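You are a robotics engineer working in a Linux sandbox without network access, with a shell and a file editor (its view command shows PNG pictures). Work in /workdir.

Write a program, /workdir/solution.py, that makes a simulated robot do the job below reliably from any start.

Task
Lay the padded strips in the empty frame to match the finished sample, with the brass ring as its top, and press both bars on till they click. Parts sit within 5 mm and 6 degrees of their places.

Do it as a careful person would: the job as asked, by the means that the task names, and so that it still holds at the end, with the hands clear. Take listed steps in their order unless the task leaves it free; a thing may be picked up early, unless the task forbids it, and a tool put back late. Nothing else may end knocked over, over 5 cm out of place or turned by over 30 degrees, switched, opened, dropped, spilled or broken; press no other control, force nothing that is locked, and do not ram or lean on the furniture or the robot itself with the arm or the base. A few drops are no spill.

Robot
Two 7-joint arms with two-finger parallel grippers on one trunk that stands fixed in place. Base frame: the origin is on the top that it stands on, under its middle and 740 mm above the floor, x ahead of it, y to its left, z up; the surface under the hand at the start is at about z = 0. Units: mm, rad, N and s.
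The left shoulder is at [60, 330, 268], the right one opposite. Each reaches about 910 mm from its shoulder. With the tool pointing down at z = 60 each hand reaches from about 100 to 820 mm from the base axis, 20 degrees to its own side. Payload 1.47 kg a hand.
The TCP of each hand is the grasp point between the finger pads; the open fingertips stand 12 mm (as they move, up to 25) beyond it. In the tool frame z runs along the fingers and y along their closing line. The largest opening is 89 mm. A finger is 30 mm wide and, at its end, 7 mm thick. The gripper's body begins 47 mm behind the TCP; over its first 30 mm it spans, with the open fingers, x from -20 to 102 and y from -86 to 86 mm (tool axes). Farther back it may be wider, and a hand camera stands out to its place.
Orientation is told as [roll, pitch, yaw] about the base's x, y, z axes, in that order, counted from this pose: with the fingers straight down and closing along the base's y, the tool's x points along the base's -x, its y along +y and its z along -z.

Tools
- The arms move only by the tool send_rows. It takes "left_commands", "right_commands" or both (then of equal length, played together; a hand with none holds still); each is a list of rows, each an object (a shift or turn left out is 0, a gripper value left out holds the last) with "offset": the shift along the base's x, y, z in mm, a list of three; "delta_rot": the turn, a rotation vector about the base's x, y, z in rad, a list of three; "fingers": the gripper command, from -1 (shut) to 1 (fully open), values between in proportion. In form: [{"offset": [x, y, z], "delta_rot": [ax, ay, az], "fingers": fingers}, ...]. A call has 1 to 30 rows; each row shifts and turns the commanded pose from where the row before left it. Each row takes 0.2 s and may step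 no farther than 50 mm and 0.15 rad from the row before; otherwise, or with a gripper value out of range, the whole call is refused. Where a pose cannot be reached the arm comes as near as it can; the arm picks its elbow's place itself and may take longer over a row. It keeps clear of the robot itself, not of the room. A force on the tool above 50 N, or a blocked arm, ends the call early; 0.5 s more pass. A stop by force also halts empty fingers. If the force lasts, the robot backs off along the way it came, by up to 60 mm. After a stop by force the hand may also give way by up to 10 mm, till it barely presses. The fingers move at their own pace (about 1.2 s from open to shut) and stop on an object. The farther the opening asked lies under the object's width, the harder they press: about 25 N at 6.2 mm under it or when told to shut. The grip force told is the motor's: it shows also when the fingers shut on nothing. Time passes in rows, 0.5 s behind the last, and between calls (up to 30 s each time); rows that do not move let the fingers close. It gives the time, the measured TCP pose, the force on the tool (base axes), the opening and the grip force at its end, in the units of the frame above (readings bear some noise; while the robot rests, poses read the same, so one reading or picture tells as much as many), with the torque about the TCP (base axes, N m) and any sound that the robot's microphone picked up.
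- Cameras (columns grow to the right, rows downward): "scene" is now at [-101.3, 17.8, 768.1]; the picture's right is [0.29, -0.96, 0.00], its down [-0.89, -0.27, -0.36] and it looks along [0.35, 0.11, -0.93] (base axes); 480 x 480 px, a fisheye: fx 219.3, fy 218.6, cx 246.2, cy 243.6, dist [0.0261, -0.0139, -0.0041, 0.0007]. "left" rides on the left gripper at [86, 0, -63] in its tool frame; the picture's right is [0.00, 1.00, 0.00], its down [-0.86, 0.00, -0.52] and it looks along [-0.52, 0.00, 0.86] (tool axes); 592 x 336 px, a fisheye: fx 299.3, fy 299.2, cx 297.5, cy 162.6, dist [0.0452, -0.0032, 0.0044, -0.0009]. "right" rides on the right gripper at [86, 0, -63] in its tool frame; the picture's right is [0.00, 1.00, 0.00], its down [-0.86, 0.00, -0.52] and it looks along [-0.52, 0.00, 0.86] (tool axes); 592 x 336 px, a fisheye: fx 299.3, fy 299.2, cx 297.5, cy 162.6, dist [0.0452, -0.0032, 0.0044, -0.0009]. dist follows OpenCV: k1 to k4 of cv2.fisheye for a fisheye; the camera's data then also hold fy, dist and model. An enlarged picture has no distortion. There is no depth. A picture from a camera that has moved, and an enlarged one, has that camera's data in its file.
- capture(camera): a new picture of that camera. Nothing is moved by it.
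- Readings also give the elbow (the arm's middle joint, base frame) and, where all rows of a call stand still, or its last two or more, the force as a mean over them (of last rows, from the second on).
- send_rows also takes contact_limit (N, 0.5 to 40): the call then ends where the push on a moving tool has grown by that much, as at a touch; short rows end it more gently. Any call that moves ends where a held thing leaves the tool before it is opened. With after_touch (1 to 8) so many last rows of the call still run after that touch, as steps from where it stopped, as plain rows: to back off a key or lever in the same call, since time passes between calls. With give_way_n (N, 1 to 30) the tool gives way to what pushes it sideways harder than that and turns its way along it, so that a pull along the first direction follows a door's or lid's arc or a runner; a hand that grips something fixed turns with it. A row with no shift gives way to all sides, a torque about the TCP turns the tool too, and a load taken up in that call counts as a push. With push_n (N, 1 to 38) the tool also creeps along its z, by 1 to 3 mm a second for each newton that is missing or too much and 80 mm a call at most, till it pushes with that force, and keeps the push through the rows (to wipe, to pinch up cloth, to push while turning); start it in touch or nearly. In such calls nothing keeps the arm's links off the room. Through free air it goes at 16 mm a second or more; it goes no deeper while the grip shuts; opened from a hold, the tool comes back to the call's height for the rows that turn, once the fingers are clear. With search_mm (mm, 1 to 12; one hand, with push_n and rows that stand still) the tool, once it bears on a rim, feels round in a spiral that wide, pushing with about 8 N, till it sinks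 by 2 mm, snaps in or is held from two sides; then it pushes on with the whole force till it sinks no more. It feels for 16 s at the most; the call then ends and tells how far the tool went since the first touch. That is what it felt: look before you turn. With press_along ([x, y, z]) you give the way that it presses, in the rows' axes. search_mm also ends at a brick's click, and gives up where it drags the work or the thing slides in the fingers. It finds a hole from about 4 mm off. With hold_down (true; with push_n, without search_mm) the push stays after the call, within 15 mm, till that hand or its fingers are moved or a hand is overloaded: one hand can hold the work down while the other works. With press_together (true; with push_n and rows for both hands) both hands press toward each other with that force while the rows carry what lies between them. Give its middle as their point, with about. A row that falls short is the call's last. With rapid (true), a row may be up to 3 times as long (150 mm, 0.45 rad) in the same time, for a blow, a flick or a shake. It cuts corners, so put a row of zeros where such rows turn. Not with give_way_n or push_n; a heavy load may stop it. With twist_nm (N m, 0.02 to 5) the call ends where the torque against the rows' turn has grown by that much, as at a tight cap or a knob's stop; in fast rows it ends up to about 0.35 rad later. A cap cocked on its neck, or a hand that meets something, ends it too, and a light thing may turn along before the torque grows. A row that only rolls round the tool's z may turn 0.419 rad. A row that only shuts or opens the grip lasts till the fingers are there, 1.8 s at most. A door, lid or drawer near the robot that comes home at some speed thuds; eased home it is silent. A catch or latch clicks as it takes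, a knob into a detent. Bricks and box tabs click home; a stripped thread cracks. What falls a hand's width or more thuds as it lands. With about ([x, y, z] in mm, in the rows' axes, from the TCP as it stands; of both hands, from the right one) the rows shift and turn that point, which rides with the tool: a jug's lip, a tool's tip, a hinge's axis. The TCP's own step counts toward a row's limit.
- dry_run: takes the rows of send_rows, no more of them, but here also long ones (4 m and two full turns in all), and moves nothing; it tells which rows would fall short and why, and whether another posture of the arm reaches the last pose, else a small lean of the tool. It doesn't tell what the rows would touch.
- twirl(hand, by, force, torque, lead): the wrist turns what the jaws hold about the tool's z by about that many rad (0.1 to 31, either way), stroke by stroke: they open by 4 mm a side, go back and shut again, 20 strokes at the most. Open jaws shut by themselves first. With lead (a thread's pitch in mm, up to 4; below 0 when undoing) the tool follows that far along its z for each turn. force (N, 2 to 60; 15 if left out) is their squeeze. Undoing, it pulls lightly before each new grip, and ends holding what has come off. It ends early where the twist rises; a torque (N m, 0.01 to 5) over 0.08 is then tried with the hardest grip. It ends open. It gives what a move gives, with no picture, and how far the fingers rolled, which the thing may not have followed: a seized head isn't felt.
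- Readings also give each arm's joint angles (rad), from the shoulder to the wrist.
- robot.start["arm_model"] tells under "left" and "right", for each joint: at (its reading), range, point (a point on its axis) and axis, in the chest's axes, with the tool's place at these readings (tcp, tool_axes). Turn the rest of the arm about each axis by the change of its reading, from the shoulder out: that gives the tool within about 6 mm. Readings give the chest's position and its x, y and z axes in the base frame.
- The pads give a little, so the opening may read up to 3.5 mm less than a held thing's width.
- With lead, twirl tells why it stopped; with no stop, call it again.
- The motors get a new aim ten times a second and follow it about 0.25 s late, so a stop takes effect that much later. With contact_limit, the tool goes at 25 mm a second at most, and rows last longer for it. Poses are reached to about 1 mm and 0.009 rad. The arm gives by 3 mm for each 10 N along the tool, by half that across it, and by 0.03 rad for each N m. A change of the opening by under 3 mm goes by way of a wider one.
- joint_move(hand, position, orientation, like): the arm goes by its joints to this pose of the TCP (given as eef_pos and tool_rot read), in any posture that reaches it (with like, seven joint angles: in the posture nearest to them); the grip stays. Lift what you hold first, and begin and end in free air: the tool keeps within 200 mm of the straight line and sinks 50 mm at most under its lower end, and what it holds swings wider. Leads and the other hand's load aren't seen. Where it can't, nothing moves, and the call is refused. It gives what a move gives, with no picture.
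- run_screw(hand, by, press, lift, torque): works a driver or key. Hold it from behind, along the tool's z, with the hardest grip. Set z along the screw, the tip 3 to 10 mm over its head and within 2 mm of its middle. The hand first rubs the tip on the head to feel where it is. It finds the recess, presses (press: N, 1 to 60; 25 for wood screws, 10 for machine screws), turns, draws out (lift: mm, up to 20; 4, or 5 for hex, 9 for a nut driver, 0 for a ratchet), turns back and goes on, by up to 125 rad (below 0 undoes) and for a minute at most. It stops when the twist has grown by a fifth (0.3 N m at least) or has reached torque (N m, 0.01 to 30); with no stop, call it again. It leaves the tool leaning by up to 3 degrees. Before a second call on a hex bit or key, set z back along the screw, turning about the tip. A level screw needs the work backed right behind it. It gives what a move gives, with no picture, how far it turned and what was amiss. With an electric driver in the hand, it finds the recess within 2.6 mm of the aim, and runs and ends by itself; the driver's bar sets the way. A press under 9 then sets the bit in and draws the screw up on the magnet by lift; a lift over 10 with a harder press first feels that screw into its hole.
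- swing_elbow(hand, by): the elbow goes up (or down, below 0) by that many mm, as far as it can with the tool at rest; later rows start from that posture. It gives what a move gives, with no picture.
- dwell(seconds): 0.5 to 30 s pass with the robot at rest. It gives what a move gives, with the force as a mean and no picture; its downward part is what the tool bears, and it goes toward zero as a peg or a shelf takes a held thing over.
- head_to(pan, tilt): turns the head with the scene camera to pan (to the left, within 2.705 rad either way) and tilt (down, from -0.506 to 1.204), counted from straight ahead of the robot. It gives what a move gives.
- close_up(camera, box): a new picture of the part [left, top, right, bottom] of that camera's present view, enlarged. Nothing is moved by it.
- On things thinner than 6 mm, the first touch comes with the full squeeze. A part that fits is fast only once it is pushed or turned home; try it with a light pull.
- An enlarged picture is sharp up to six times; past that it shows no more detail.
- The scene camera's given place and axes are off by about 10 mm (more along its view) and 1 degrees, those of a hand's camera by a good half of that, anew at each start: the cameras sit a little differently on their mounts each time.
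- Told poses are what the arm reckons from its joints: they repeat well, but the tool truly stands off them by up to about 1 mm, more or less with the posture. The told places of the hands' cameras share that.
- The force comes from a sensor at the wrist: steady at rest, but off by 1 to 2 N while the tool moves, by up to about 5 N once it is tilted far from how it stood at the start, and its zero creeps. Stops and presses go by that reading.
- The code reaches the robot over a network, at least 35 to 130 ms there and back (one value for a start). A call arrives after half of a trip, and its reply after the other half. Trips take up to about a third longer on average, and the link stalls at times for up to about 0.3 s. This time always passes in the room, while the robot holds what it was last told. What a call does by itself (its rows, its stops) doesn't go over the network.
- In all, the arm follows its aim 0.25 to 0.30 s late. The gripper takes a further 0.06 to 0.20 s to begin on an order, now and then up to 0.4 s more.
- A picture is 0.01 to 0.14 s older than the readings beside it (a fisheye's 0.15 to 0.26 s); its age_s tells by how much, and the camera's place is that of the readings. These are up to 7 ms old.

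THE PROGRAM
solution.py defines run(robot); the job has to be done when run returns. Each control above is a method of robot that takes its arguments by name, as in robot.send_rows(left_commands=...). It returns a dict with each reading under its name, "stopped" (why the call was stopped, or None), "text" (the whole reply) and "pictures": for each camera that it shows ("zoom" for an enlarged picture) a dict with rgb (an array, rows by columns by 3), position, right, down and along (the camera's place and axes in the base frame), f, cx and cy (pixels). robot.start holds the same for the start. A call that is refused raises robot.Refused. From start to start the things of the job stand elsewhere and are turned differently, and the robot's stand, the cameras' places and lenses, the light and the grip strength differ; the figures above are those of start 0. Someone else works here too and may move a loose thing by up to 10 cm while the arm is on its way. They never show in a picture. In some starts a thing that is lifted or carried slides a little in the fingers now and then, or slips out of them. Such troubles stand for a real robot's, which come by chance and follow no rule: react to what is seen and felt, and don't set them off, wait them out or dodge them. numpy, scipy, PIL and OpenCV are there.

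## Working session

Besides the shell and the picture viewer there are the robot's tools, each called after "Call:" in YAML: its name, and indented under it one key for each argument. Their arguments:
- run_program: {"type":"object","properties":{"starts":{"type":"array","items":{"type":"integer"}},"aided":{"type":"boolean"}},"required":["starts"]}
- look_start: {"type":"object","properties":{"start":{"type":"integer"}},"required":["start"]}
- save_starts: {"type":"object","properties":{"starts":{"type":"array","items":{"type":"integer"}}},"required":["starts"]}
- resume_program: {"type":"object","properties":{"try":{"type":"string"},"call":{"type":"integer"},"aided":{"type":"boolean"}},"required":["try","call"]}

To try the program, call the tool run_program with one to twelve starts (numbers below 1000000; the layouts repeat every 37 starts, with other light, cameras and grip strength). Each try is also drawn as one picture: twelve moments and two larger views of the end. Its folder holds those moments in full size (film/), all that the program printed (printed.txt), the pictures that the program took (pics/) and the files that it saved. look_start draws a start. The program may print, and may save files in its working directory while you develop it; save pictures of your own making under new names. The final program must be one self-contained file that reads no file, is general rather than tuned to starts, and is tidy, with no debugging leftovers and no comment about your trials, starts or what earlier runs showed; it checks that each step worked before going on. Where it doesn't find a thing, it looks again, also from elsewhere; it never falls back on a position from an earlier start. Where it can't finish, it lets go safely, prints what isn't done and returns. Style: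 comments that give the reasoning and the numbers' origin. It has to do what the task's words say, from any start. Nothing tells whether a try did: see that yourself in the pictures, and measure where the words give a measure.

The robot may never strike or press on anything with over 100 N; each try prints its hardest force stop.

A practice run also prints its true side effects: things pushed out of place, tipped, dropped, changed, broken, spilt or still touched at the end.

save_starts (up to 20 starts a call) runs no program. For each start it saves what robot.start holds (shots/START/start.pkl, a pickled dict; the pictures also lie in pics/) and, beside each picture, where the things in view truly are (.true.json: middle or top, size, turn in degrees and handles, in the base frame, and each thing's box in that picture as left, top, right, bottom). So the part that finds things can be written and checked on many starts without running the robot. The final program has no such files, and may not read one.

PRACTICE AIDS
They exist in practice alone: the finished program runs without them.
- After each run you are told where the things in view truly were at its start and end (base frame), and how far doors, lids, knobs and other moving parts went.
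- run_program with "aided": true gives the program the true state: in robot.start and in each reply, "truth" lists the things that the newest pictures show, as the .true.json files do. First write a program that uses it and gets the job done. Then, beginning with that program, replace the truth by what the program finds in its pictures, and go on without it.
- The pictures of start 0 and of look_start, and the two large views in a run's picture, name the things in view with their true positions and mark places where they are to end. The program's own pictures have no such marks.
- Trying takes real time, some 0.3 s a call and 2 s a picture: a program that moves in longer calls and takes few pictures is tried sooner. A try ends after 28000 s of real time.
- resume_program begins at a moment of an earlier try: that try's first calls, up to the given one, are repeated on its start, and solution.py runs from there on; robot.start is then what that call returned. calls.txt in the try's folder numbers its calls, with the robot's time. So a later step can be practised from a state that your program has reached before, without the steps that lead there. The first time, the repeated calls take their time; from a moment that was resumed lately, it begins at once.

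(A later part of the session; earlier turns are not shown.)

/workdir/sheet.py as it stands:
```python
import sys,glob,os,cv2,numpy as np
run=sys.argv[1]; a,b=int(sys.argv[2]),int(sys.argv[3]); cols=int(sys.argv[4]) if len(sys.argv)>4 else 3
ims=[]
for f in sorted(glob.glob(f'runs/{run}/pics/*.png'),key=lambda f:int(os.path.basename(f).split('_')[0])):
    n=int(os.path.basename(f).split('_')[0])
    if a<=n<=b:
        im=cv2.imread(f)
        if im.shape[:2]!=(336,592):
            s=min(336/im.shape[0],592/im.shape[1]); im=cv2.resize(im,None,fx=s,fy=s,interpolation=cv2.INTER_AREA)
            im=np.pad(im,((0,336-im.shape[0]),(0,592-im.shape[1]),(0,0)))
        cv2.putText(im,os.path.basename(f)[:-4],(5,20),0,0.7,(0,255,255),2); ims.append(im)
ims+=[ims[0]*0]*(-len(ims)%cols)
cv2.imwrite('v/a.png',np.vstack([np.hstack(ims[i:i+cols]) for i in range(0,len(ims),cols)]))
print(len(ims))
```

Call:
run_program:
  starts: [252,253,254,255,256,257,258,259,260,261,262,263]

```text
start 252: the program ran to its end; ended at 863 s after 626 calls; force stops 0; side effects: none; picture: runs/049_start252/film.png
truly, at the start (base frame, mm): patchwork frame middle [381.0, -71.0, 11.0], turned -87.0 degrees; long padded strip middle [245.0, 248.0, 17.0], turned -87.0 degrees; short padded strip middle [468.0, 136.0, 17.0], turned -46.0 degrees; short padded strip middle [72.0, 181.0, 9.0], turned -44.0 degrees; short padded strip middle [299.0, 147.0, 17.0], turned -87.0 degrees; long padded strip middle [346.0, 234.0, 17.0], turned 102.0 degrees; short padded strip middle [136.0, 43.0, 9.0], turned 140.0 degrees; short padded strip middle [387.0, 287.0, 17.0], turned -87.0 degrees; long padded strip middle [396.0, 143.0, 17.0], turned -87.0 degrees; short padded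 strip middle [511.0, 319.0, 17.0], turned -173.0 degrees; padded square middle [606.0, 117.0, 9.0], turned -12.0 degrees; short padded strip middle [160.0, -496.0, 9.0], turned -71.0 degrees; long padded strip middle [204.0, -316.0, 9.0], turned 85.0 degrees; long padded strip middle [296.0, -425.0, 17.0], turned -168.0 degrees; short padded strip middle [377.0, -337.0, 17.0], turned -7.0 degrees; long padded strip middle [541.0, -320.0, 14.0], turned -60.0 degrees
truly, at the end (base frame, mm): patchwork frame middle [381.0, -72.0, 11.0], turned -87.0 degrees; long padded strip middle [451.0, -68.0, 15.0], turned -87.0 degrees; short padded strip middle [367.0, -99.0, 15.0], turned 3.0 degrees; short padded strip middle [369.0, -140.0, 15.0], turned -177.0 degrees; short padded strip middle [352.0, -28.0, 15.0], turned -177.0 degrees; long padded strip middle [279.0, -88.0, 15.0], turned 93.0 degrees; short padded strip middle [354.0, -48.0, 15.0], turned -177.0 degrees; short padded strip middle [351.0, -8.0, 15.0], turned -177.0 degrees; long padded strip middle [320.0, -86.0, 15.0], turned -87.0 degrees; short padded strip middle [369.0, -159.0, 15.0], turned -177.0 degrees; padded square middle [365.0, -73.0, 15.0], turned 4.0 degrees; short padded strip middle [351.0, 12.0, 15.0], turned 3.0 degrees; long padded strip middle [339.0, -86.0, 15.0], turned 93.0 degrees; long padded strip middle [431.0, -70.0, 15.0], turned -87.0 degrees; short padded strip middle [367.0, -120.0, 15.0], turned 3.0 degrees; long padded strip middle [299.0, -87.0, 15.0], turned -87.0 degrees
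All strips are laid and both bars are on.

start 253: the program ran to its end; ended at 1039 s after 722 calls; force stops 0; side effects: none; picture: runs/049_start253/film.png
truly, at the start (base frame, mm): patchwork frame middle [366.0, 230.0, 11.0], turned -90.0 degrees; long padded strip middle [245.0, 552.0, 17.0], turned -90.0 degrees; short padded strip middle [73.0, 570.0, 9.0], turned 149.0 degrees; short padded strip middle [293.0, 582.0, 17.0], turned -90.0 degrees; short padded strip middle [578.0, 448.0, 9.0], turned 48.0 degrees; long padded strip middle [341.0, 562.0, 17.0], turned -90.0 degrees; short padded strip middle [333.0, 689.0, 10.0], turned 179.0 degrees; long padded strip middle [350.0, 404.0, 17.0], turned 95.0 degrees; short padded strip middle [437.0, 552.0, 17.0], turned -90.0 degrees; padded square middle [433.0, 389.0, 17.0], turned 20.0 degrees; short padded strip middle [158.0, 148.0, 9.0], turned -91.0 degrees; long padded strip middle [154.0, -166.0, 9.0], turned -31.0 degrees; long padded strip middle [379.0, 34.0, 17.0], turned 29.0 degrees; short padded strip middle [537.0, -167.0, 17.0], turned -104.0 degrees; long padded strip middle [393.0, -94.0, 17.0], turned 97.0 degrees; long padded strip middle [381.0, -209.0, 17.0], turned 26.0 degrees
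truly, at the end (base frame, mm): patchwork frame middle [366.0, 229.0, 11.0], turned -90.0 degrees; long padded strip middle [436.0, 230.0, 15.0], turned -89.0 degrees; short padded strip middle [349.0, 162.0, 15.0], turned -180.0 degrees; short padded strip middle [340.0, 275.0, 15.0], turned -180.0 degrees; long padded strip middle [264.0, 218.0, 15.0], turned 90.0 degrees; short padded strip middle [340.0, 255.0, 15.0], turned 1.0 degrees; short padded strip middle [340.0, 295.0, 15.0], turned 0.0 degrees; long padded strip middle [304.0, 218.0, 15.0], turned 90.0 degrees; short padded strip middle [350.0, 143.0, 15.0], turned -180.0 degrees; padded square middle [349.0, 229.0, 15.0], turned 1.0 degrees; short padded strip middle [339.0, 316.0, 15.0], turned 1.0 degrees; long padded strip middle [324.0, 218.0, 15.0], turned 90.0 degrees; long padded strip middle [416.0, 229.0, 15.0], turned 90.0 degrees; short padded strip middle [350.0, 182.0, 15.0], turned 0.0 degrees; long padded strip middle [283.0, 218.0, 15.0], turned 90.0 degrees; long padded strip middle [396.0, 229.0, 15.0], turned 90.0 degrees
the fingers shut to 18.1 mm on the blue piece of 132 mm
All strips are laid and both bars are on.

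start 254: the program ran to its end; ended at 1030 s after 702 calls; force stops 0; side effects: none; picture: runs/049_start254/film.png
truly, at the start (base frame, mm): patchwork frame middle [382.0, 234.0, 11.0], turned -89.0 degrees; long padded strip middle [246.0, 562.0, 17.0], turned -93.0 degrees; short padded strip middle [174.0, 476.0, 9.0], turned 123.0 degrees; short padded strip middle [296.0, 589.0, 17.0], turned -93.0 degrees; short padded strip middle [363.0, 711.0, 9.0], turned -13.0 degrees; long padded strip middle [342.0, 566.0, 17.0], turned -93.0 degrees; short padded strip middle [58.0, 523.0, 9.0], turned -112.0 degrees; short padded strip middle [645.0, 470.0, 9.0], turned -30.0 degrees; long padded strip middle [198.0, 271.0, 9.0], turned 89.0 degrees; short padded strip middle [419.0, 456.0, 17.0], turned -76.0 degrees; padded square middle [269.0, 400.0, 17.0], turned -118.0 degrees; short padded strip middle [245.0, -18.0, 17.0], turned -90.0 degrees; long padded strip middle [482.0, -21.0, 17.0], turned -75.0 degrees; long padded strip middle [148.0, -69.0, 9.0], turned -92.0 degrees; short padded strip middle [56.0, -188.0, 9.0], turned 98.0 degrees; long padded strip middle [321.0, -165.0, 17.0], turned -173.0 degrees
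truly, at the end (base frame, mm): patchwork frame middle [382.0, 233.0, 11.0], turned -89.0 degrees; long padded strip middle [452.0, 235.0, 15.0], turned -89.0 degrees; short padded strip middle [367.0, 165.0, 15.0], turned -179.0 degrees; short padded strip middle [355.0, 277.0, 15.0], turned 1.0 degrees; long padded strip middle [280.0, 220.0, 15.0], turned 91.0 degrees; short padded strip middle [354.0, 257.0, 15.0], turned 1.0 degrees; short padded strip middle [354.0, 297.0, 15.0], turned -179.0 degrees; long padded strip middle [319.0, 221.0, 15.0], turned 91.0 degrees; short padded strip middle [367.0, 146.0, 15.0], turned -179.0 degrees; padded square middle [365.0, 230.0, 15.0], turned 92.0 degrees; short padded strip middle [355.0, 318.0, 15.0], turned 1.0 degrees; long padded strip middle [339.0, 221.0, 15.0], turned -89.0 degrees; long padded strip middle [432.0, 233.0, 15.0], turned -89.0 degrees; short padded strip middle [366.0, 185.0, 15.0], turned -179.0 degrees; long padded strip middle [300.0, 220.0, 15.0], turned -89.0 degrees; long padded strip middle [412.0, 232.0, 15.0], turned 91.0 degrees
All strips are laid and both bars are on.

start 255: the program ran to its end; ended at 942 s after 667 calls; force stops 0; side effects: none; picture: runs/049_start255/film.png
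truly, at the start (base frame, mm): patchwork frame middle [373.0, -165.0, 11.0], turned -87.0 degrees; long padded strip middle [143.0, 120.0, 14.0], turned -9.0 degrees; short padded strip middle [210.0, -149.0, 9.0], turned -75.0 degrees; short padded strip middle [292.0, 240.0, 17.0], turned -112.0 degrees; short padded strip middle [282.0, 62.0, 17.0], turned -92.0 degrees; long padded strip middle [351.0, 220.0, 17.0], turned -90.0 degrees; short padded strip middle [127.0, -39.0, 9.0], turned 82.0 degrees; short padded strip middle [177.0, 209.0, 14.0], turned 20.0 degrees; long padded strip middle [387.0, 3.0, 17.0], turned 177.0 degrees; short padded strip middle [656.0, 54.0, 9.0], turned -134.0 degrees; padded square middle [473.0, 72.0, 17.0], turned 125.0 degrees; short padded strip middle [150.0, -471.0, 9.0], turned 117.0 degrees; long padded strip middle [170.0, -635.0, 9.0], turned 50.0 degrees; long padded strip middle [264.0, -419.0, 17.0], turned -83.0 degrees; short padded strip middle [158.0, -307.0, 9.0], turned 55.0 degrees; long padded strip middle [335.0, -456.0, 17.0], turned -101.0 degrees
truly, at the end (base frame, mm): patchwork frame middle [372.0, -166.0, 11.0], turned -87.0 degrees; long padded strip middle [442.0, -162.0, 15.0], turned -87.0 degrees; short padded strip middle [357.0, -194.0, 15.0], turned 3.0 degrees; short padded strip middle [360.0, -234.0, 15.0], turned -177.0 degrees; short padded strip middle [343.0, -123.0, 15.0], turned -177.0 degrees; long padded strip middle [270.0, -182.0, 15.0], turned -87.0 degrees; short padded strip middle [344.0, -143.0, 15.0], turned -177.0 degrees; short padded strip middle [342.0, -102.0, 15.0], turned 3.0 degrees; long padded strip middle [310.0, -181.0, 15.0], turned 93.0 degrees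; short padded strip middle [360.0, -254.0, 15.0], turned -177.0 degrees; padded square middle [355.0, -168.0, 15.0], turned 93.0 degrees; short padded strip middle [341.0, -82.0, 15.0], turned -177.0 degrees; long padded strip middle [330.0, -179.0, 15.0], turned 93.0 degrees; long padded strip middle [422.0, -164.0, 15.0], turned 93.0 degrees; short padded strip middle [358.0, -214.0, 15.0], turned 3.0 degrees; long padded strip middle [290.0, -181.0, 15.0], turned -87.0 degrees
All strips are laid and both bars are on.

start 256: the program ran to its end; ended at 1153 s after 812 calls; force stops 0; side effects: none; picture: runs/049_start256/film.png
truly, at the start (base frame, mm): patchwork frame middle [367.0, -270.0, 11.0], turned -90.0 degrees; long padded strip middle [153.0, -103.0, 14.0], turned -166.0 degrees; short padded strip middle [133.0, -221.0, 9.0], turned -140.0 degrees; short padded strip middle [398.0, 178.0, 9.0], turned -1.0 degrees; short padded strip middle [97.0, 64.0, 9.0], turned 93.0 degrees; long padded strip middle [341.0, 62.0, 17.0], turned -90.0 degrees; short padded strip middle [420.0, 52.0, 17.0], turned 169.0 degrees; short padded strip middle [587.0, -43.0, 9.0], turned -81.0 degrees; long padded strip middle [143.0, -25.0, 9.0], turned -10.0 degrees; short padded strip middle [423.0, -59.0, 17.0], turned -88.0 degrees; padded square middle [567.0, 114.0, 9.0], turned -37.0 degrees; short padded strip middle [84.0, -742.0, 9.0], turned -34.0 degrees; long padded strip middle [406.0, -462.0, 17.0], turned -82.0 degrees; long padded strip middle [297.0, -478.0, 17.0], turned -85.0 degrees; short padded strip middle [230.0, -493.0, 17.0], turned 96.0 degrees; long padded strip middle [358.0, -704.0, 17.0], turned -92.0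 degrees
truly, at the end (base frame, mm): patchwork frame middle [367.0, -270.0, 11.0], turned -90.0 degrees; long padded strip middle [437.0, -270.0, 15.0], turned 90.0 degrees; short padded strip middle [351.0, -297.0, 15.0], turned -179.0 degrees; short padded strip middle [351.0, -337.0, 15.0], turned -180.0 degrees; short padded strip middle [341.0, -224.0, 15.0], turned 0.0 degrees; long padded strip middle [265.0, -281.0, 15.0], turned -90.0 degrees; short padded strip middle [340.0, -245.0, 15.0], turned 0.0 degrees; short padded strip middle [341.0, -205.0, 15.0], turned -180.0 degrees; long padded strip middle [304.0, -281.0, 15.0], turned -90.0 degrees; short padded strip middle [351.0, -357.0, 15.0], turned -180.0 degrees; padded square middle [350.0, -271.0, 15.0], turned -89.0 degrees; short padded strip middle [341.0, -184.0, 15.0], turned -180.0 degrees; long padded strip middle [324.0, -281.0, 15.0], turned -90.0 degrees; long padded strip middle [417.0, -271.0, 15.0], turned -90.0 degrees; short padded strip middle [351.0, -317.0, 15.0], turned -180.0 degrees; long padded strip middle [284.0, -281.0, 15.0], turned -90.0 degrees
the fingers shut to 0.0 mm on the red piece of 32 mm
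the right arm was stopped: stopped (right hand): the held thing left the tool; the commanded pose is now the measured one
the views of the orange piece of 112 mm don't agree
All strips are laid and both bars are on.

start 257: the program ran to its end; ended at 1144 s after 751 calls; force stops 0; side effects: none; picture: runs/049_start257/film.png
truly, at the start (base frame, mm): patchwork frame middle [356.0, -166.0, 11.0], turned -90.0 degrees; long padded strip middle [89.0, 151.0, 9.0], turned -42.0 degrees; short padded strip middle [315.0, 55.0, 17.0], turned 7.0 degrees; short padded strip middle [396.0, 2.0, 17.0], turned 171.0 degrees; short padded strip middle [154.0, 23.0, 9.0], turned 30.0 degrees; long padded strip middle [336.0, 209.0, 17.0], turned 80.0 degrees; short padded strip middle [593.0, 110.0, 9.0], turned -125.0 degrees; short padded strip middle [389.0, 182.0, 17.0], turned -90.0 degrees; long padded strip middle [616.0, 7.0, 9.0], turned -163.0 degrees; short padded strip middle [443.0, 178.0, 17.0], turned 82.0 degrees; padded square middle [562.0, 187.0, 9.0], turned 15.0 degrees; short padded strip middle [269.0, -420.0, 17.0], turned -88.0 degrees; long padded strip middle [563.0, -443.0, 10.0], turned -71.0 degrees; long padded strip middle [316.0, -408.0, 17.0], turned -88.0 degrees; short padded strip middle [67.0, -465.0, 9.0], turned 129.0 degrees; long padded strip middle [152.0, -453.0, 9.0], turned 99.0 degrees
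truly, at the end (base frame, mm): patchwork frame middle [303.0, -179.0, 11.0], turned -91.0 degrees; long padded strip middle [374.0, -181.0, 15.0], turned -91.0 degrees; short padded strip middle [287.0, -207.0, 15.0], turned -1.0 degrees; short padded strip middle [286.0, -246.0, 15.0], turned 179.0 degrees; short padded strip middle [278.0, -133.0, 15.0], turned -1.0 degrees; long padded strip middle [201.0, -187.0, 15.0], turned 89.0 degrees; short padded strip middle [277.0, -153.0, 15.0], turned 178.0 degrees; short padded strip middle [278.0, -113.0, 15.0], turned 179.0 degrees; long padded strip middle [240.0, -189.0, 15.0], turned -91.0 degrees; short padded strip middle [285.0, -265.0, 15.0], turned -1.0 degrees; padded square middle [286.0, -181.0, 15.0], turned -92.0 degrees; short padded strip middle [279.0, -93.0, 15.0], turned -2.0 degrees; long padded strip middle [260.0, -188.0, 15.0], turned 88.0 degrees; long padded strip middle [353.0, -181.0, 15.0], turned -92.0 degrees; short padded strip middle [285.0, -226.0, 15.0], turned -1.0 degrees; long padded strip middle [220.0, -188.0, 15.0], turned -91.0 degrees
joint_move was refused: it found no way there; nothing moved
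the fingers shut to 18.0 mm on the yellow piece of 52 mm
All strips are laid and both bars are on.

start 258: the program ran to its end; ended at 1121 s after 760 calls; force stops 0; side effects: none; picture: runs/049_start258/film.png
truly, at the start (base frame, mm): patchwork frame middle [366.0, 230.0, 11.0], turned -90.0 degrees; long padded strip middle [245.0, 552.0, 17.0], turned -90.0 degrees; short padded strip middle [171.0, 284.0, 9.0], turned -89.0 degrees; short padded strip middle [294.0, 676.0, 16.0], turned -79.0 degrees; short padded strip middle [191.0, 425.0, 9.0], turned -92.0 degrees; long padded strip middle [341.0, 562.0, 17.0], turned -90.0 degrees; short padded strip middle [490.0, 404.0, 17.0], turned 140.0 degrees; short padded strip middle [94.0, 564.0, 9.0], turned 105.0 degrees; long padded strip middle [357.0, 444.0, 17.0], turned -168.0 degrees; short padded strip middle [413.0, 583.0, 17.0], turned -101.0 degrees; padded square middle [598.0, 392.0, 9.0], turned -94.0 degrees; short padded strip middle [405.0, -139.0, 17.0], turned 75.0 degrees; long padded strip middle [139.0, -223.0, 9.0], turned -35.0 degrees; long padded strip middle [293.0, -8.0, 17.0], turned -90.0 degrees; short padded strip middle [97.0, 52.0, 9.0], turned -120.0 degrees; long padded strip middle [170.0, 148.0, 9.0], turned -78.0 degrees
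truly, at the end (base frame, mm): patchwork frame middle [336.0, 234.0, 11.0], turned -89.0 degrees; long padded strip middle [406.0, 235.0, 15.0], turned -89.0 degrees; short padded strip middle [320.0, 167.0, 15.0], turned -179.0 degrees; short padded strip middle [308.0, 279.0, 15.0], turned -179.0 degrees; long padded strip middle [234.0, 222.0, 15.0], turned -89.0 degrees; short padded strip middle [309.0, 259.0, 15.0], turned -179.0 degrees; short padded strip middle [308.0, 299.0, 15.0], turned 1.0 degrees; long padded strip middle [273.0, 222.0, 15.0], turned 91.0 degrees; short padded strip middle [321.0, 148.0, 15.0], turned -179.0 degrees; padded square middle [319.0, 232.0, 15.0], turned -179.0 degrees; short padded strip middle [308.0, 320.0, 15.0], turned -179.0 degrees; long padded strip middle [294.0, 223.0, 15.0], turned 91.0 degrees; long padded strip middle [385.0, 235.0, 15.0], turned -89.0 degrees; short padded strip middle [319.0, 187.0, 15.0], turned 1.0 degrees; long padded strip middle [254.0, 222.0, 15.0], turned -89.0 degrees; long padded strip middle [365.0, 234.0, 15.0], turned -89.0 degrees
the right arm was stopped: stopped (right hand): the held thing left the tool; the commanded pose is now the measured one
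the left arm fell short: stopped in row 5 (left hand): the held thing left the tool; the commanded pose is now the measured one
All strips are laid and both bars are on.

start 259: the program ran to its end; ended at 1008 s after 674 calls; force stops 0; side effects: none; picture: runs/049_start259/film.png
truly, at the start (base frame, mm): patchwork frame middle [355.0, 225.0, 11.0], turned -91.0 degrees; long padded strip middle [592.0, 559.0, 9.0], turned -131.0 degrees; short padded strip middle [260.0, 447.0, 17.0], turned 169.0 degrees; short padded strip middle [293.0, 633.0, 17.0], turned -11.0 degrees; short padded strip middle [165.0, 275.0, 9.0], turned 120.0 degrees; long padded strip middle [167.0, 506.0, 9.0], turned -94.0 degrees; short padded strip middle [195.0, 377.0, 12.0], turned -145.0 degrees; short padded strip middle [380.0, 433.0, 17.0], turned 99.0 degrees; long padded strip middle [298.0, 553.0, 17.0], turned -39.0 degrees; short padded strip middle [437.0, 552.0, 17.0], turned -90.0 degrees; padded square middle [437.0, 428.0, 17.0], turned -90.0 degrees; short padded strip middle [149.0, -28.0, 13.0], turned -5.0 degrees; long padded strip middle [68.0, 164.0, 9.0], turned 141.0 degrees; long padded strip middle [293.0, -8.0, 17.0], turned -90.0 degrees; short padded strip middle [422.0, -57.0, 17.0], turned -13.0 degrees; long padded strip middle [397.0, -161.0, 17.0], turned -4.0 degrees
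truly, at the end (base frame, mm): patchwork frame middle [355.0, 224.0, 11.0], turned -91.0 degrees; long padded strip middle [425.0, 223.0, 15.0], turned -91.0 degrees; short padded strip middle [338.0, 158.0, 15.0], turned -1.0 degrees; short padded strip middle [330.0, 270.0, 15.0], turned 179.0 degrees; long padded strip middle [253.0, 216.0, 15.0], turned -91.0 degrees; short padded strip middle [329.0, 250.0, 15.0], turned 179.0 degrees; short padded strip middle [330.0, 290.0, 15.0], turned 179.0 degrees; long padded strip middle [292.0, 214.0, 15.0], turned -91.0 degrees; short padded strip middle [338.0, 138.0, 15.0], turned 179.0 degrees; padded square middle [339.0, 224.0, 15.0], turned -91.0 degrees; short padded strip middle [330.0, 311.0, 15.0], turned -1.0 degrees; long padded strip middle [313.0, 214.0, 15.0], turned 89.0 degrees; long padded strip middle [405.0, 223.0, 15.0], turned -91.0 degrees; short padded strip middle [339.0, 177.0, 15.0], turned -1.0 degrees; long padded strip middle [272.0, 215.0, 15.0], turned -91.0 degrees; long padded strip middle [385.0, 223.0, 15.0], turned 89.0 degrees
what was taken for the teal piece of 172 mm is the teal piece of 192 mm
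All strips are laid and both bars are on.

start 260: the program ran to its end; ended at 966 s after 672 calls; force stops 0; side effects: none; picture: runs/049_start260/film.png
truly, at the start (base frame, mm): patchwork frame middle [366.0, 230.0, 11.0], turned -90.0 degrees; long padded strip middle [245.0, 552.0, 17.0], turned -90.0 degrees; short padded strip middle [425.0, 422.0, 17.0], turned -163.0 degrees; short padded strip middle [293.0, 582.0, 17.0], turned -90.0 degrees; short padded strip middle [281.0, 398.0, 17.0], turned -47.0 degrees; long padded strip middle [343.0, 587.0, 17.0], turned -93.0 degrees; short padded strip middle [389.0, 663.0, 17.0], turned -77.0 degrees; short padded strip middle [138.0, 459.0, 9.0], turned 76.0 degrees; long padded strip middle [429.0, 503.0, 17.0], turned -105.0 degrees; short padded strip middle [611.0, 482.0, 9.0], turned 109.0 degrees; padded square middle [199.0, 245.0, 9.0], turned 116.0 degrees; short padded strip middle [245.0, -18.0, 17.0], turned -90.0 degrees; long padded strip middle [337.0, -44.0, 17.0], turned -176.0 degrees; long padded strip middle [144.0, 107.0, 9.0], turned 40.0 degrees; short padded strip middle [572.0, -21.0, 9.0], turned -174.0 degrees; long padded strip middle [113.0, -87.0, 9.0], turned 90.0 degrees
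truly, at the end (base frame, mm): patchwork frame middle [365.0, 229.0, 11.0], turned -90.0 degrees; long padded strip middle [436.0, 229.0, 15.0], turned -90.0 degrees; short padded strip middle [350.0, 162.0, 15.0], turned -180.0 degrees; short padded strip middle [339.0, 274.0, 15.0], turned 0.0 degrees; long padded strip middle [263.0, 218.0, 15.0], turned -90.0 degrees; short padded strip middle [338.0, 254.0, 15.0], turned 1.0 degrees; short padded strip middle [339.0, 294.0, 15.0], turned 0.0 degrees; long padded strip middle [302.0, 217.0, 15.0], turned -90.0 degrees; short padded strip middle [349.0, 142.0, 15.0], turned 0.0 degrees; padded square middle [348.0, 227.0, 15.0], turned 90.0 degrees; short padded strip middle [339.0, 314.0, 15.0], turned 0.0 degrees; long padded strip middle [322.0, 218.0, 15.0], turned -89.0 degrees; long padded strip middle [415.0, 228.0, 15.0], turned 90.0 degrees; short padded strip middle [349.0, 182.0, 15.0], turned -180.0 degrees; long padded strip middle [283.0, 218.0, 15.0], turned 90.0 degrees; long padded strip middle [395.0, 228.0, 15.0], turned -90.0 degrees
All strips are laid and both bars are on.

start 261: the program ran to its end; ended at 686 s after 426 calls; force stops 0; side effects: none; picture: runs/049_start261/film.png
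truly, at the start (base frame, mm): patchwork frame middle [367.0, -170.0, 11.0], turned -90.0 degrees; long padded strip middle [245.0, 152.0, 17.0], turned -90.0 degrees; short padded strip middle [156.0, -108.0, 9.0], turned 170.0 degrees; short padded strip middle [289.0, 236.0, 17.0], turned 103.0 degrees; short padded strip middle [452.0, -44.0, 10.0], turned 6.0 degrees; long padded strip middle [341.0, 162.0, 17.0], turned -90.0 degrees; short padded strip middle [122.0, 160.0, 9.0], turned 49.0 degrees; short padded strip middle [433.0, 273.0, 15.0], turned 171.0 degrees; long padded strip middle [622.0, 66.0, 9.0], turned 65.0 degrees; short padded strip middle [437.0, 152.0, 17.0], turned -90.0 degrees; padded square middle [138.0, -6.0, 9.0], turned 18.0 degrees; short padded strip middle [226.0, -424.0, 17.0], turned 173.0 degrees; long padded strip middle [400.0, -577.0, 17.0], turned 103.0 degrees; long padded strip middle [60.0, -513.0, 9.0], turned -62.0 degrees; short padded strip middle [542.0, -456.0, 14.0], turned -180.0 degrees; long padded strip middle [352.0, -378.0, 17.0], turned -93.0 degrees
truly, at the end (base frame, mm): patchwork frame middle [366.0, -171.0, 11.0], turned -90.0 degrees; long padded strip middle [245.0, 152.0, 17.0], turned -90.0 degrees; short padded strip middle [156.0, -108.0, 9.0], turned 170.0 degrees; short padded strip middle [350.0, -238.0, 15.0], turned 0.0 degrees; short padded strip middle [452.0, -44.0, 10.0], turned 6.0 degrees; long padded strip middle [264.0, -181.0, 15.0], turned -90.0 degrees; short padded strip middle [122.0, 160.0, 9.0], turned 49.0 degrees; short padded strip middle [433.0, 273.0, 15.0], turned 171.0 degrees; long padded strip middle [692.0, 45.0, 9.0], turned 71.0 degrees; short padded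 strip middle [351.0, -258.0, 15.0], turned 180.0 degrees; padded square middle [138.0, -6.0, 9.0], turned 18.0 degrees; short padded strip middle [226.0, -424.0, 17.0], turned 173.0 degrees; long padded strip middle [400.0, -577.0, 17.0], turned 103.0 degrees; short padded strip middle [542.0, -456.0, 14.0], turned -180.0 degrees; long padded strip middle [285.0, -182.0, 15.0], turned -91.0 degrees; long padded strip middle [345.0, -532.0, 17.0], turned -93.0 degrees
the fingers shut to 0.0 mm on the cream piece of 92 mm
no hand can get at the cream piece of 92 mm
no hand can get at the cream piece of 92 mm
no hand can get at the cream piece of 92 mm
no hand can get at the cream piece of 92 mm
no hand can get at the cream piece of 92 mm
no hand can get at the cream piece of 92 mm
no hand can get at the cream piece of 92 mm
no hand can get at the cream piece of 92 mm
no hand can get at the cream piece of 92 mm
no hand can get at the cream piece of 92 mm
no hand can get at the cream piece of 92 mm
no hand can get at the cream piece of 92 mm
no hand can get at the cream piece of 92 mm
no hand can get at the cream piece of 92 mm
no hand can get at the cream piece of 92 mm
no hand can get at the cream piece of 92 mm
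no hand can get at the cream piece of 92 mm
no hand can get at the cream piece of 92 mm
no hand can get at the cream piece of 92 mm
no hand can get at the cream piece of 92 mm
Not done: the cream piece of 92 mm, the cream piece of 72 mm, the yellow piece of 52 mm, the yellow piece of 32 mm, the red piece of 32 mm, the green piece of 52 mm, the green piece of 72 mm, the orange piece of 92 mm, the orange piece of 112 mm, the blue piece of 132 mm, the blue piece of 152 mm, the teal piece of 172 mm, the teal piece of 192 mm, a bar, a bar

start 262: the program ran to its end; ended at 1018 s after 713 calls; force stops 0; side effects: none; picture: runs/049_start262/film.png
truly, at the start (base frame, mm): patchwork frame middle [361.0, 259.0, 11.0], turned -94.0 degrees; long padded strip middle [141.0, 486.0, 9.0], turned 142.0 degrees; short padded strip middle [436.0, 701.0, 17.0], turned 110.0 degrees; short padded strip middle [208.0, 661.0, 16.0], turned -134.0 degrees; short padded strip middle [295.0, 477.0, 17.0], turned -87.0 degrees; long padded strip middle [336.0, 594.0, 17.0], turned -87.0 degrees; short padded strip middle [153.0, 234.0, 9.0], turned -37.0 degrees; short padded strip middle [383.0, 616.0, 17.0], turned -87.0 degrees; long padded strip middle [458.0, 446.0, 17.0], turned 23.0 degrees; short padded strip middle [433.0, 589.0, 17.0], turned -87.0 degrees; padded square middle [305.0, 712.0, 13.0], turned -12.0 degrees; short padded strip middle [199.0, -58.0, 15.0], turned 59.0 degrees; long padded strip middle [379.0, -161.0, 17.0], turned -81.0 degrees; long padded strip middle [293.0, -8.0, 17.0], turned -90.0 degrees; short padded strip middle [567.0, 21.0, 9.0], turned -134.0 degrees; long padded strip middle [211.0, -264.0, 9.0],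 turned -179.0 degrees
truly, at the end (base frame, mm): patchwork frame middle [360.0, 259.0, 11.0], turned -93.0 degrees; long padded strip middle [429.0, 255.0, 15.0], turned 86.0 degrees; short padded strip middle [339.0, 194.0, 15.0], turned -3.0 degrees; short padded strip middle [335.0, 306.0, 15.0], turned 177.0 degrees; long padded strip middle [257.0, 255.0, 15.0], turned -93.0 degrees; short padded strip middle [335.0, 286.0, 15.0], turned -3.0 degrees; short padded strip middle [337.0, 326.0, 15.0], turned 177.0 degrees; long padded strip middle [296.0, 252.0, 15.0], turned -93.0 degrees; short padded strip middle [338.0, 174.0, 15.0], turned 177.0 degrees; padded square middle [343.0, 260.0, 15.0], turned -4.0 degrees; short padded strip middle [338.0, 347.0, 15.0], turned 177.0 degrees; long padded strip middle [317.0, 251.0, 15.0], turned -93.0 degrees; long padded strip middle [408.0, 256.0, 15.0], turned -93.0 degrees; short padded strip middle [340.0, 213.0, 15.0], turned -3.0 degrees; long padded strip middle [277.0, 254.0, 15.0], turned -93.0 degrees; long padded strip middle [388.0, 257.0, 15.0], turned -94.0 degrees
the green piece of 52 mm slipped out of the fingers
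the left arm was stopped: stopped (left hand): the held thing left the tool; the commanded pose is now the measured one
the right arm fell short: stopped in row 5 (right hand): the held thing left the tool; the commanded pose is now the measured one
All strips are laid and both bars are on.

start 263: the program ran to its end; ended at 1039 s after 721 calls; force stops 0; side effects: none; picture: runs/049_start263/film.png
truly, at the start (base frame, mm): patchwork frame middle [359.0, 237.0, 11.0], turned -92.0 degrees; long padded strip middle [245.0, 552.0, 17.0], turned -90.0 degrees; short padded strip middle [186.0, 610.0, 9.0], turned 127.0 degrees; short padded strip middle [193.0, 433.0, 9.0], turned -91.0 degrees; short padded strip middle [419.0, 574.0, 17.0], turned 66.0 degrees; long padded strip middle [341.0, 562.0, 17.0], turned -90.0 degrees; short padded strip middle [152.0, 247.0, 9.0], turned -172.0 degrees; short padded strip middle [655.0, 471.0, 9.0], turned 175.0 degrees; long padded strip middle [117.0, 575.0, 9.0], turned 64.0 degrees; short padded strip middle [540.0, 564.0, 15.0], turned 19.0 degrees; padded square middle [290.0, 555.0, 17.0], turned -65.0 degrees; short padded strip middle [152.0, -163.0, 9.0], turned 99.0 degrees; long padded strip middle [239.0, -268.0, 9.0], turned -42.0 degrees; long padded strip middle [326.0, 53.0, 17.0], turned -4.0 degrees; short padded strip middle [141.0, 92.0, 9.0], turned 6.0 degrees; long padded strip middle [540.0, -42.0, 10.0], turned 102.0 degrees
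truly, at the end (base frame, mm): patchwork frame middle [359.0, 235.0, 11.0], turned -92.0 degrees; long padded strip middle [429.0, 233.0, 15.0], turned -92.0 degrees; short padded strip middle [340.0, 169.0, 15.0], turned 178.0 degrees; short padded strip middle [334.0, 281.0, 15.0], turned 178.0 degrees; long padded strip middle [256.0, 228.0, 15.0], turned 88.0 degrees; short padded strip middle [333.0, 261.0, 15.0], turned -2.0 degrees; short padded strip middle [335.0, 301.0, 15.0], turned -2.0 degrees; long padded strip middle [296.0, 226.0, 15.0], turned -92.0 degrees; short padded strip middle [339.0, 149.0, 15.0], turned -2.0 degrees; padded square middle [342.0, 235.0, 15.0], turned -92.0 degrees; short padded strip middle [335.0, 322.0, 15.0], turned 178.0 degrees; long padded strip middle [316.0, 225.0, 15.0], turned 88.0 degrees; long padded strip middle [408.0, 233.0, 15.0], turned 88.0 degrees; short padded strip middle [341.0, 189.0, 15.0], turned -2.0 degrees; long padded strip middle [276.0, 227.0, 15.0], turned 88.0 degrees; long padded strip middle [389.0, 233.0, 15.0], turned 88.0 degrees
the fingers shut to 18.0 mm on the pink piece of 132 mm
a bar slipped out of the fingers
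the left arm was stopped: stopped (left hand): the held thing left the tool; the commanded pose is now the measured one
All strips are laid and both bars are on.
```

```bash
cd /workdir; ls runs/049_start261/pics | grep png | sed -n 50,90p | tr '\n' ' '; python3 sheet.py 049_start261 235 330 3; sed -n '/    def holds/,/def shift_frame/p' solution.py
```

```text
283_right.png 287_right.png 294_left.png 300_right.png 307_left.png 310_left.png 313_left.png 320_right.png 326_left.png 333_right.png 339_left.png 342_left.png 346_left.png 352_right.png 358_left.png 362_left.png 368_right.png 371_right.png 378_left.png 381_left.png 385_left.png 391_right.png 398_left.png 404_right.png 411_left.png 417_right.png 423_left.png 427_left.png 433_left.png 437_left.png 440_left.png 443_left.png 446_left.png 449_left.png 456_right.png 459_right.png 465_left.png 469_left.png 473_left.png 18
    def holds(part, pose, skew):
        """The ways to take the part from above with the fingers turned by skew, and their costs.

        Each is a grasp that has no arm yet.
        """
        up = np.abs(pose.R[2]).argmax()
        # A part that isn't upright is taken by its face and backing, so that it can be tipped.
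        ways = [(pose, 1 if up == 2 else 2)]
        if up == 2 and part.is_square:
            ways.append((pose @ Pose.flat(0, 0, 0, np.pi / 2), 1))
        elif upright(pose) and part.size[0] < 75:
            ways.append((pose, 0))
        # A bar's hard cap must lie wholly between the pads or, upside down, well under the tips.
        depth = CAP + 2 if part.is_bar and up == 2 else DEPTH if upright(pose) else DEEP
        # 5 mm at each finger; where they didn't get down, on the part or beside it, less or more.
        room = (10, 7, 14)[len(part.failed) % 3]
        for (pose, closing), flip in itertools.product(ways, (1, -1)):
            z, y = pose.R[:, up] * np.sign(pose.R[2, up]), flip * pose.R[:, closing]
            top = Pose(pose.p + z * part.half[up], axes_of(np.cross(y, z), z))
            half = part.half[3 - up - closing]
            width = part.width(pose.R) if closing else part.size[0]
            opening = room + min(width / np.cos(skew) + 30 * np.tan(skew),
                                 width * np.cos(skew) + 2 * half * np.sin(skew))
            best = best_offset(half)
            offsets = {best, *(s * max(0, half - 14) for s in (-1, -0.6, -0.3, 0.3, 0.6, 1))}
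            for offset, lean, twist in itertools.product(offsets, LEANS, {skew, -skew}):
                tips, R = (offset, 0, -depth), turn(Y, lean) @ DOWN
                square, tool = (lifted(top @ Pose(tips, turn(Z, a) @ R), fingertip(width))
                                for a in (0, twist))
                plain = (lean == skew == 0 and closing == 1 and upright(pose)
                         and -0.3 * half <= offset - best <= (half < 50) * 0.3 * half)
                # Fingers that shut askew turn the part square to them, more or less.
                yield (abs(offset - best) / 15 + abs(lean) * 10 + 2 * (closing == 0),
                       Grasp(None, part, tool, square.inv() @ pose, width, min(opening, 89),
                             direct=plain, slid=skew > 0))

    def crowding(self, part, tools, openings):
        """For each of the hand's poses, a cost of coming near other parts, rails or the table."""
        near = [(self.place_of(p), -p.half, p.half) for p in self.parts if p.pose and p is not part]
        near += [(slid(self.frame, (0, 0, k * np.pi / 2)), (-OUTER, INNER, 0), (OUTER, OUTER, RAIL))
                 for k in range(4)]
        balls = np.array([np.column_stack([tool(hand[:, :3]), hand[:, 3]])
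                          for tool, hand in zip(tools, map(hand_balls, openings))])
        return (2 * np.maximum(0, 4 - box_gaps(balls, near))
                + 100 * ((balls[..., 2] - balls[..., 3]).min(1) < 2))

    def best_grasp(self, part, pose=None, skews=(0, 0.3, 0.6)):
        """The best way to take the part as it lies, or None; askew only if no other is left."""
        costs, grasps = zip(*self.holds(part, pose or part.pose, skews[0]))
        tools, ranked = [g.tool for g in grasps], []
        costs = costs + self.crowding(part, tools, [g.opening for g in grasps])
        poses = tools + [lifted(tool, 45) for tool in tools]
        for arm in self.arms:
            q, gaps = arm.feasible(poses, grasps[0].opening, NO_LOAD)
            gaps = gaps.reshape(2, -1).min(0)
            for i in np.flatnonzero(gaps > 0):
                failed = sum(g.arm is arm and np.linalg.norm(g.tool.p - tools[i].p) < 15
                             and np.trace(g.tool.R.T @ tools[i].R) > 2.96 for g in part.failed)
                ranked.append((costs[i] + 20 * failed + np.abs(q[i] - arm.q).max() + 2 * arm.parked
                               + np.interp(gaps[i], (0, 3, 20), (20, 4, 0)), arm, grasps[i]))
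        # Putting it down to take it anew is worth a cost of 25.
        best = (80, None)
        for cost, arm, grasp in sorted(ranked, key=lambda r: r[0]):
            if cost >= best[0]:
                break
            direct = grasp.direct and self.way_in(arm, part, grasp.held) is not None
            cost += 25 * (not direct)
            if cost < best[0]:
                best = (cost, replace(grasp, arm=arm, direct=direct,
                                      tool=lifted(grasp.tool, arm.tip_error),
                                      held=grasp.held.shifted(Z * arm.tip_error)))
        return self.best_grasp(part, pose, skews[1:]) if best[1] is None and skews[1:] else best[1]

    def take(self, part):
        """Grips the part and lifts it clear, unless it lies so near its place as to be pushed."""
        whole = self.measure(part)
        grasp, near_home = self.best_grasp(part), self.nearly_home(part)
        # Where two pushes haven't put it right, it is taken out again.
        part.pushes += near_home
        near_home = near_home and part.pushes % 3 > 0
        if grasp is None or (len(part.failed) > 2 and not near_home):
            self.shove(part)
            return
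        # With an end hidden it could be the other strip of its colour: it's put out in the open.
        arm, grasp.direct = grasp.arm, grasp.direct and whole
        self.approach(grasp, part)
        if near_home:
            if not part.is_bar:
                self.push_home(arm, part)
            self.press_home(arm, part, arm.clicks)
            return
        if arm.feel(grasp.tool):
            arm.settle(grasp.tool, 0.6)
        elif not upright(part.pose) and arm.pose.p[2] - grasp.tool.p[2] < DEEP - DEPTH + 0.5:
            # That isn't deep enough to tip it, but it is to carry it to where there is more room.
            arm.move(lifted(arm.aim, 0.7))
            grasp.slid = True
        else:
            part.failed.append(grasp)
            raise Trouble(f"the fingers didn't get down beside {part}")
        arm.grip(0)
        self.check_grip(grasp, part)
        # The pads have put it midway between them.
        held = arm.pose.inv() @ grasp.tool @ grasp.held
        grasp.held = Pose(held.p * (1, 0, 1), grasp.held.R)
        arm.load = load_of(part, grasp.held)
        self.holding = grasp
        # Back the way that the fingers came, which is known to be free, and then up.
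        back = lifted(arm.aim, 45)
        lowest = (back(arm.load[:, :3])[:, 2] - arm.load[:, 3]).min()
        up = back.shifted(Z * max(0, CLUTTER + 18 - lowest))
        arm.move(lifted(arm.aim, 12), back, up, step=15)
        self.still_held(grasp, part)

    @staticmethod
    def check_grip(grasp, part):
        """The opening reads 0.2 mm under the size, so it tells a strip's width from its height."""
        gripped, part.felt = grasp.arm.opening, None
        allowed = 2.0 if grasp.width > 30 or grasp.width == STEM else 0.9
        if abs(gripped + 0.2 - grasp.width) > allowed:
            part.misgrips += 1
            part.fell |= part.is_bar
            widths = [w for w in map(part.width, part.rolls)
                      if abs(gripped + 0.2 - w) < (2.0 if w == STEM else 0.4)]
            if gripped < 2:
                part.doubted.append(part.pose.p)
            aslant = grasp.slid or part.failed or part.misgrips > len(widths) + 1
            if gripped < STEM - 2 or not aslant:
                part.felt = widths[0] if widths else None
                grasp.arm.grip(grasp.opening)
                raise Trouble(f"the fingers shut to {gripped:.1f} mm on {part}")
            # On bare table it will come to lie on one of its faces.
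            grasp.width, grasp.slid, grasp.direct = gripped, True, False
        part.misgrips = 0

    def push(self, part, level, pushes, gap, newtons):
        """Makes the best of these pushes with the shut fingers; gives how far the thing went.

        Each is the point to push on and the way to go, both in level's axes, and a cost.
        The fingers go down gap mm behind that point.
        """
        options, yaws = [], np.arange(8) * np.pi / 4
        for (point, way, cost), yaw, lean in itertools.product(pushes, yaws, LEANS):
            R = turn(Z, yaw) @ turn(Y, lean) @ DOWN
            # The shut fingertips measure 30 by 14 mm.
            tips = box_points((-15, -7, fingertip(0)), (15, 7, fingertip(0))) @ R.T
            back = unit(way) * ((tips @ unit(way)).max() + gap)
            options.append((level @ Pose(point - back - Z * tips[:, 2].min(), R),
                            level.R @ (way + gap * unit(way)), cost + 10 * abs(lean)))
        starts, ways, costs = zip(*options)
        # A push that is needed again from the same place hasn't worked.
        costs += 3 * self.crowding(part, starts, [0] * len(starts)) + [
            20 * sum(near_any(start.p, [p]) for p in self.pushed_from) for start in starts]
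        poses = [*starts, *(s.shifted(Z * 45) for s in starts), *map(Pose.shifted, starts, ways)]
        ranked = []
        for arm in self.arms:
            gaps = arm.feasible(poses, 0)[1].reshape(3, -1).min(0)
            ranked += [(costs[i] - min(gaps[i], 10) / 2, i, arm) for i in np.flatnonzero(gaps > 0)]
        if not ranked:
            raise Trouble(f"no hand can get at {part or 'the frame'}")
        _, i, arm = min(ranked, key=lambda r: r[0])
        start, way, went = lifted(starts[i], arm.tip_error), ways[i], 0
        self.pushed_from.append(start.p)
        arm.grip(0)
        arm.travel(start.shifted(Z * 45))
        if arm.feel(start):
            arm.feel(start.shifted(way), newtons)
            went = max(0, (arm.pose.p - start.p) @ unit(way) - gap)
        arm.move(arm.aim.shifted(-4 * unit(way)), arm.aim.shifted(Z * 50 - 4 * unit(way)))
        arm.grip(32)
        return went * unit(way)

    def shove(self, part):
        """Pushes a part that can't be gripped by 35 mm toward more room."""
        level, half = part.footprint()
        room = self.room(~self.occupied(part))
        outline = box_points(-half * (1, 1, 0), half * (1, 1, 0), 5)
        spots = [(X, 0), (-X, 0), *itertools.product((Y, -Y), (-0.7, 0, 0.7))]
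        pushes = [((X * at - way) * half, 35 * way,
                   -np.minimum(self.chart.at(room, level(outline + 35 * way)), 25).mean())
                  for way, at in spots]
        part.failed.clear()
        part.doubts += 1
        # A strip slides at under 1 N; more means that it has met something.
        part.pose = part.pose.shifted(self.push(part, level, pushes, 4, 3.0))

    def shift_frame(self):
```

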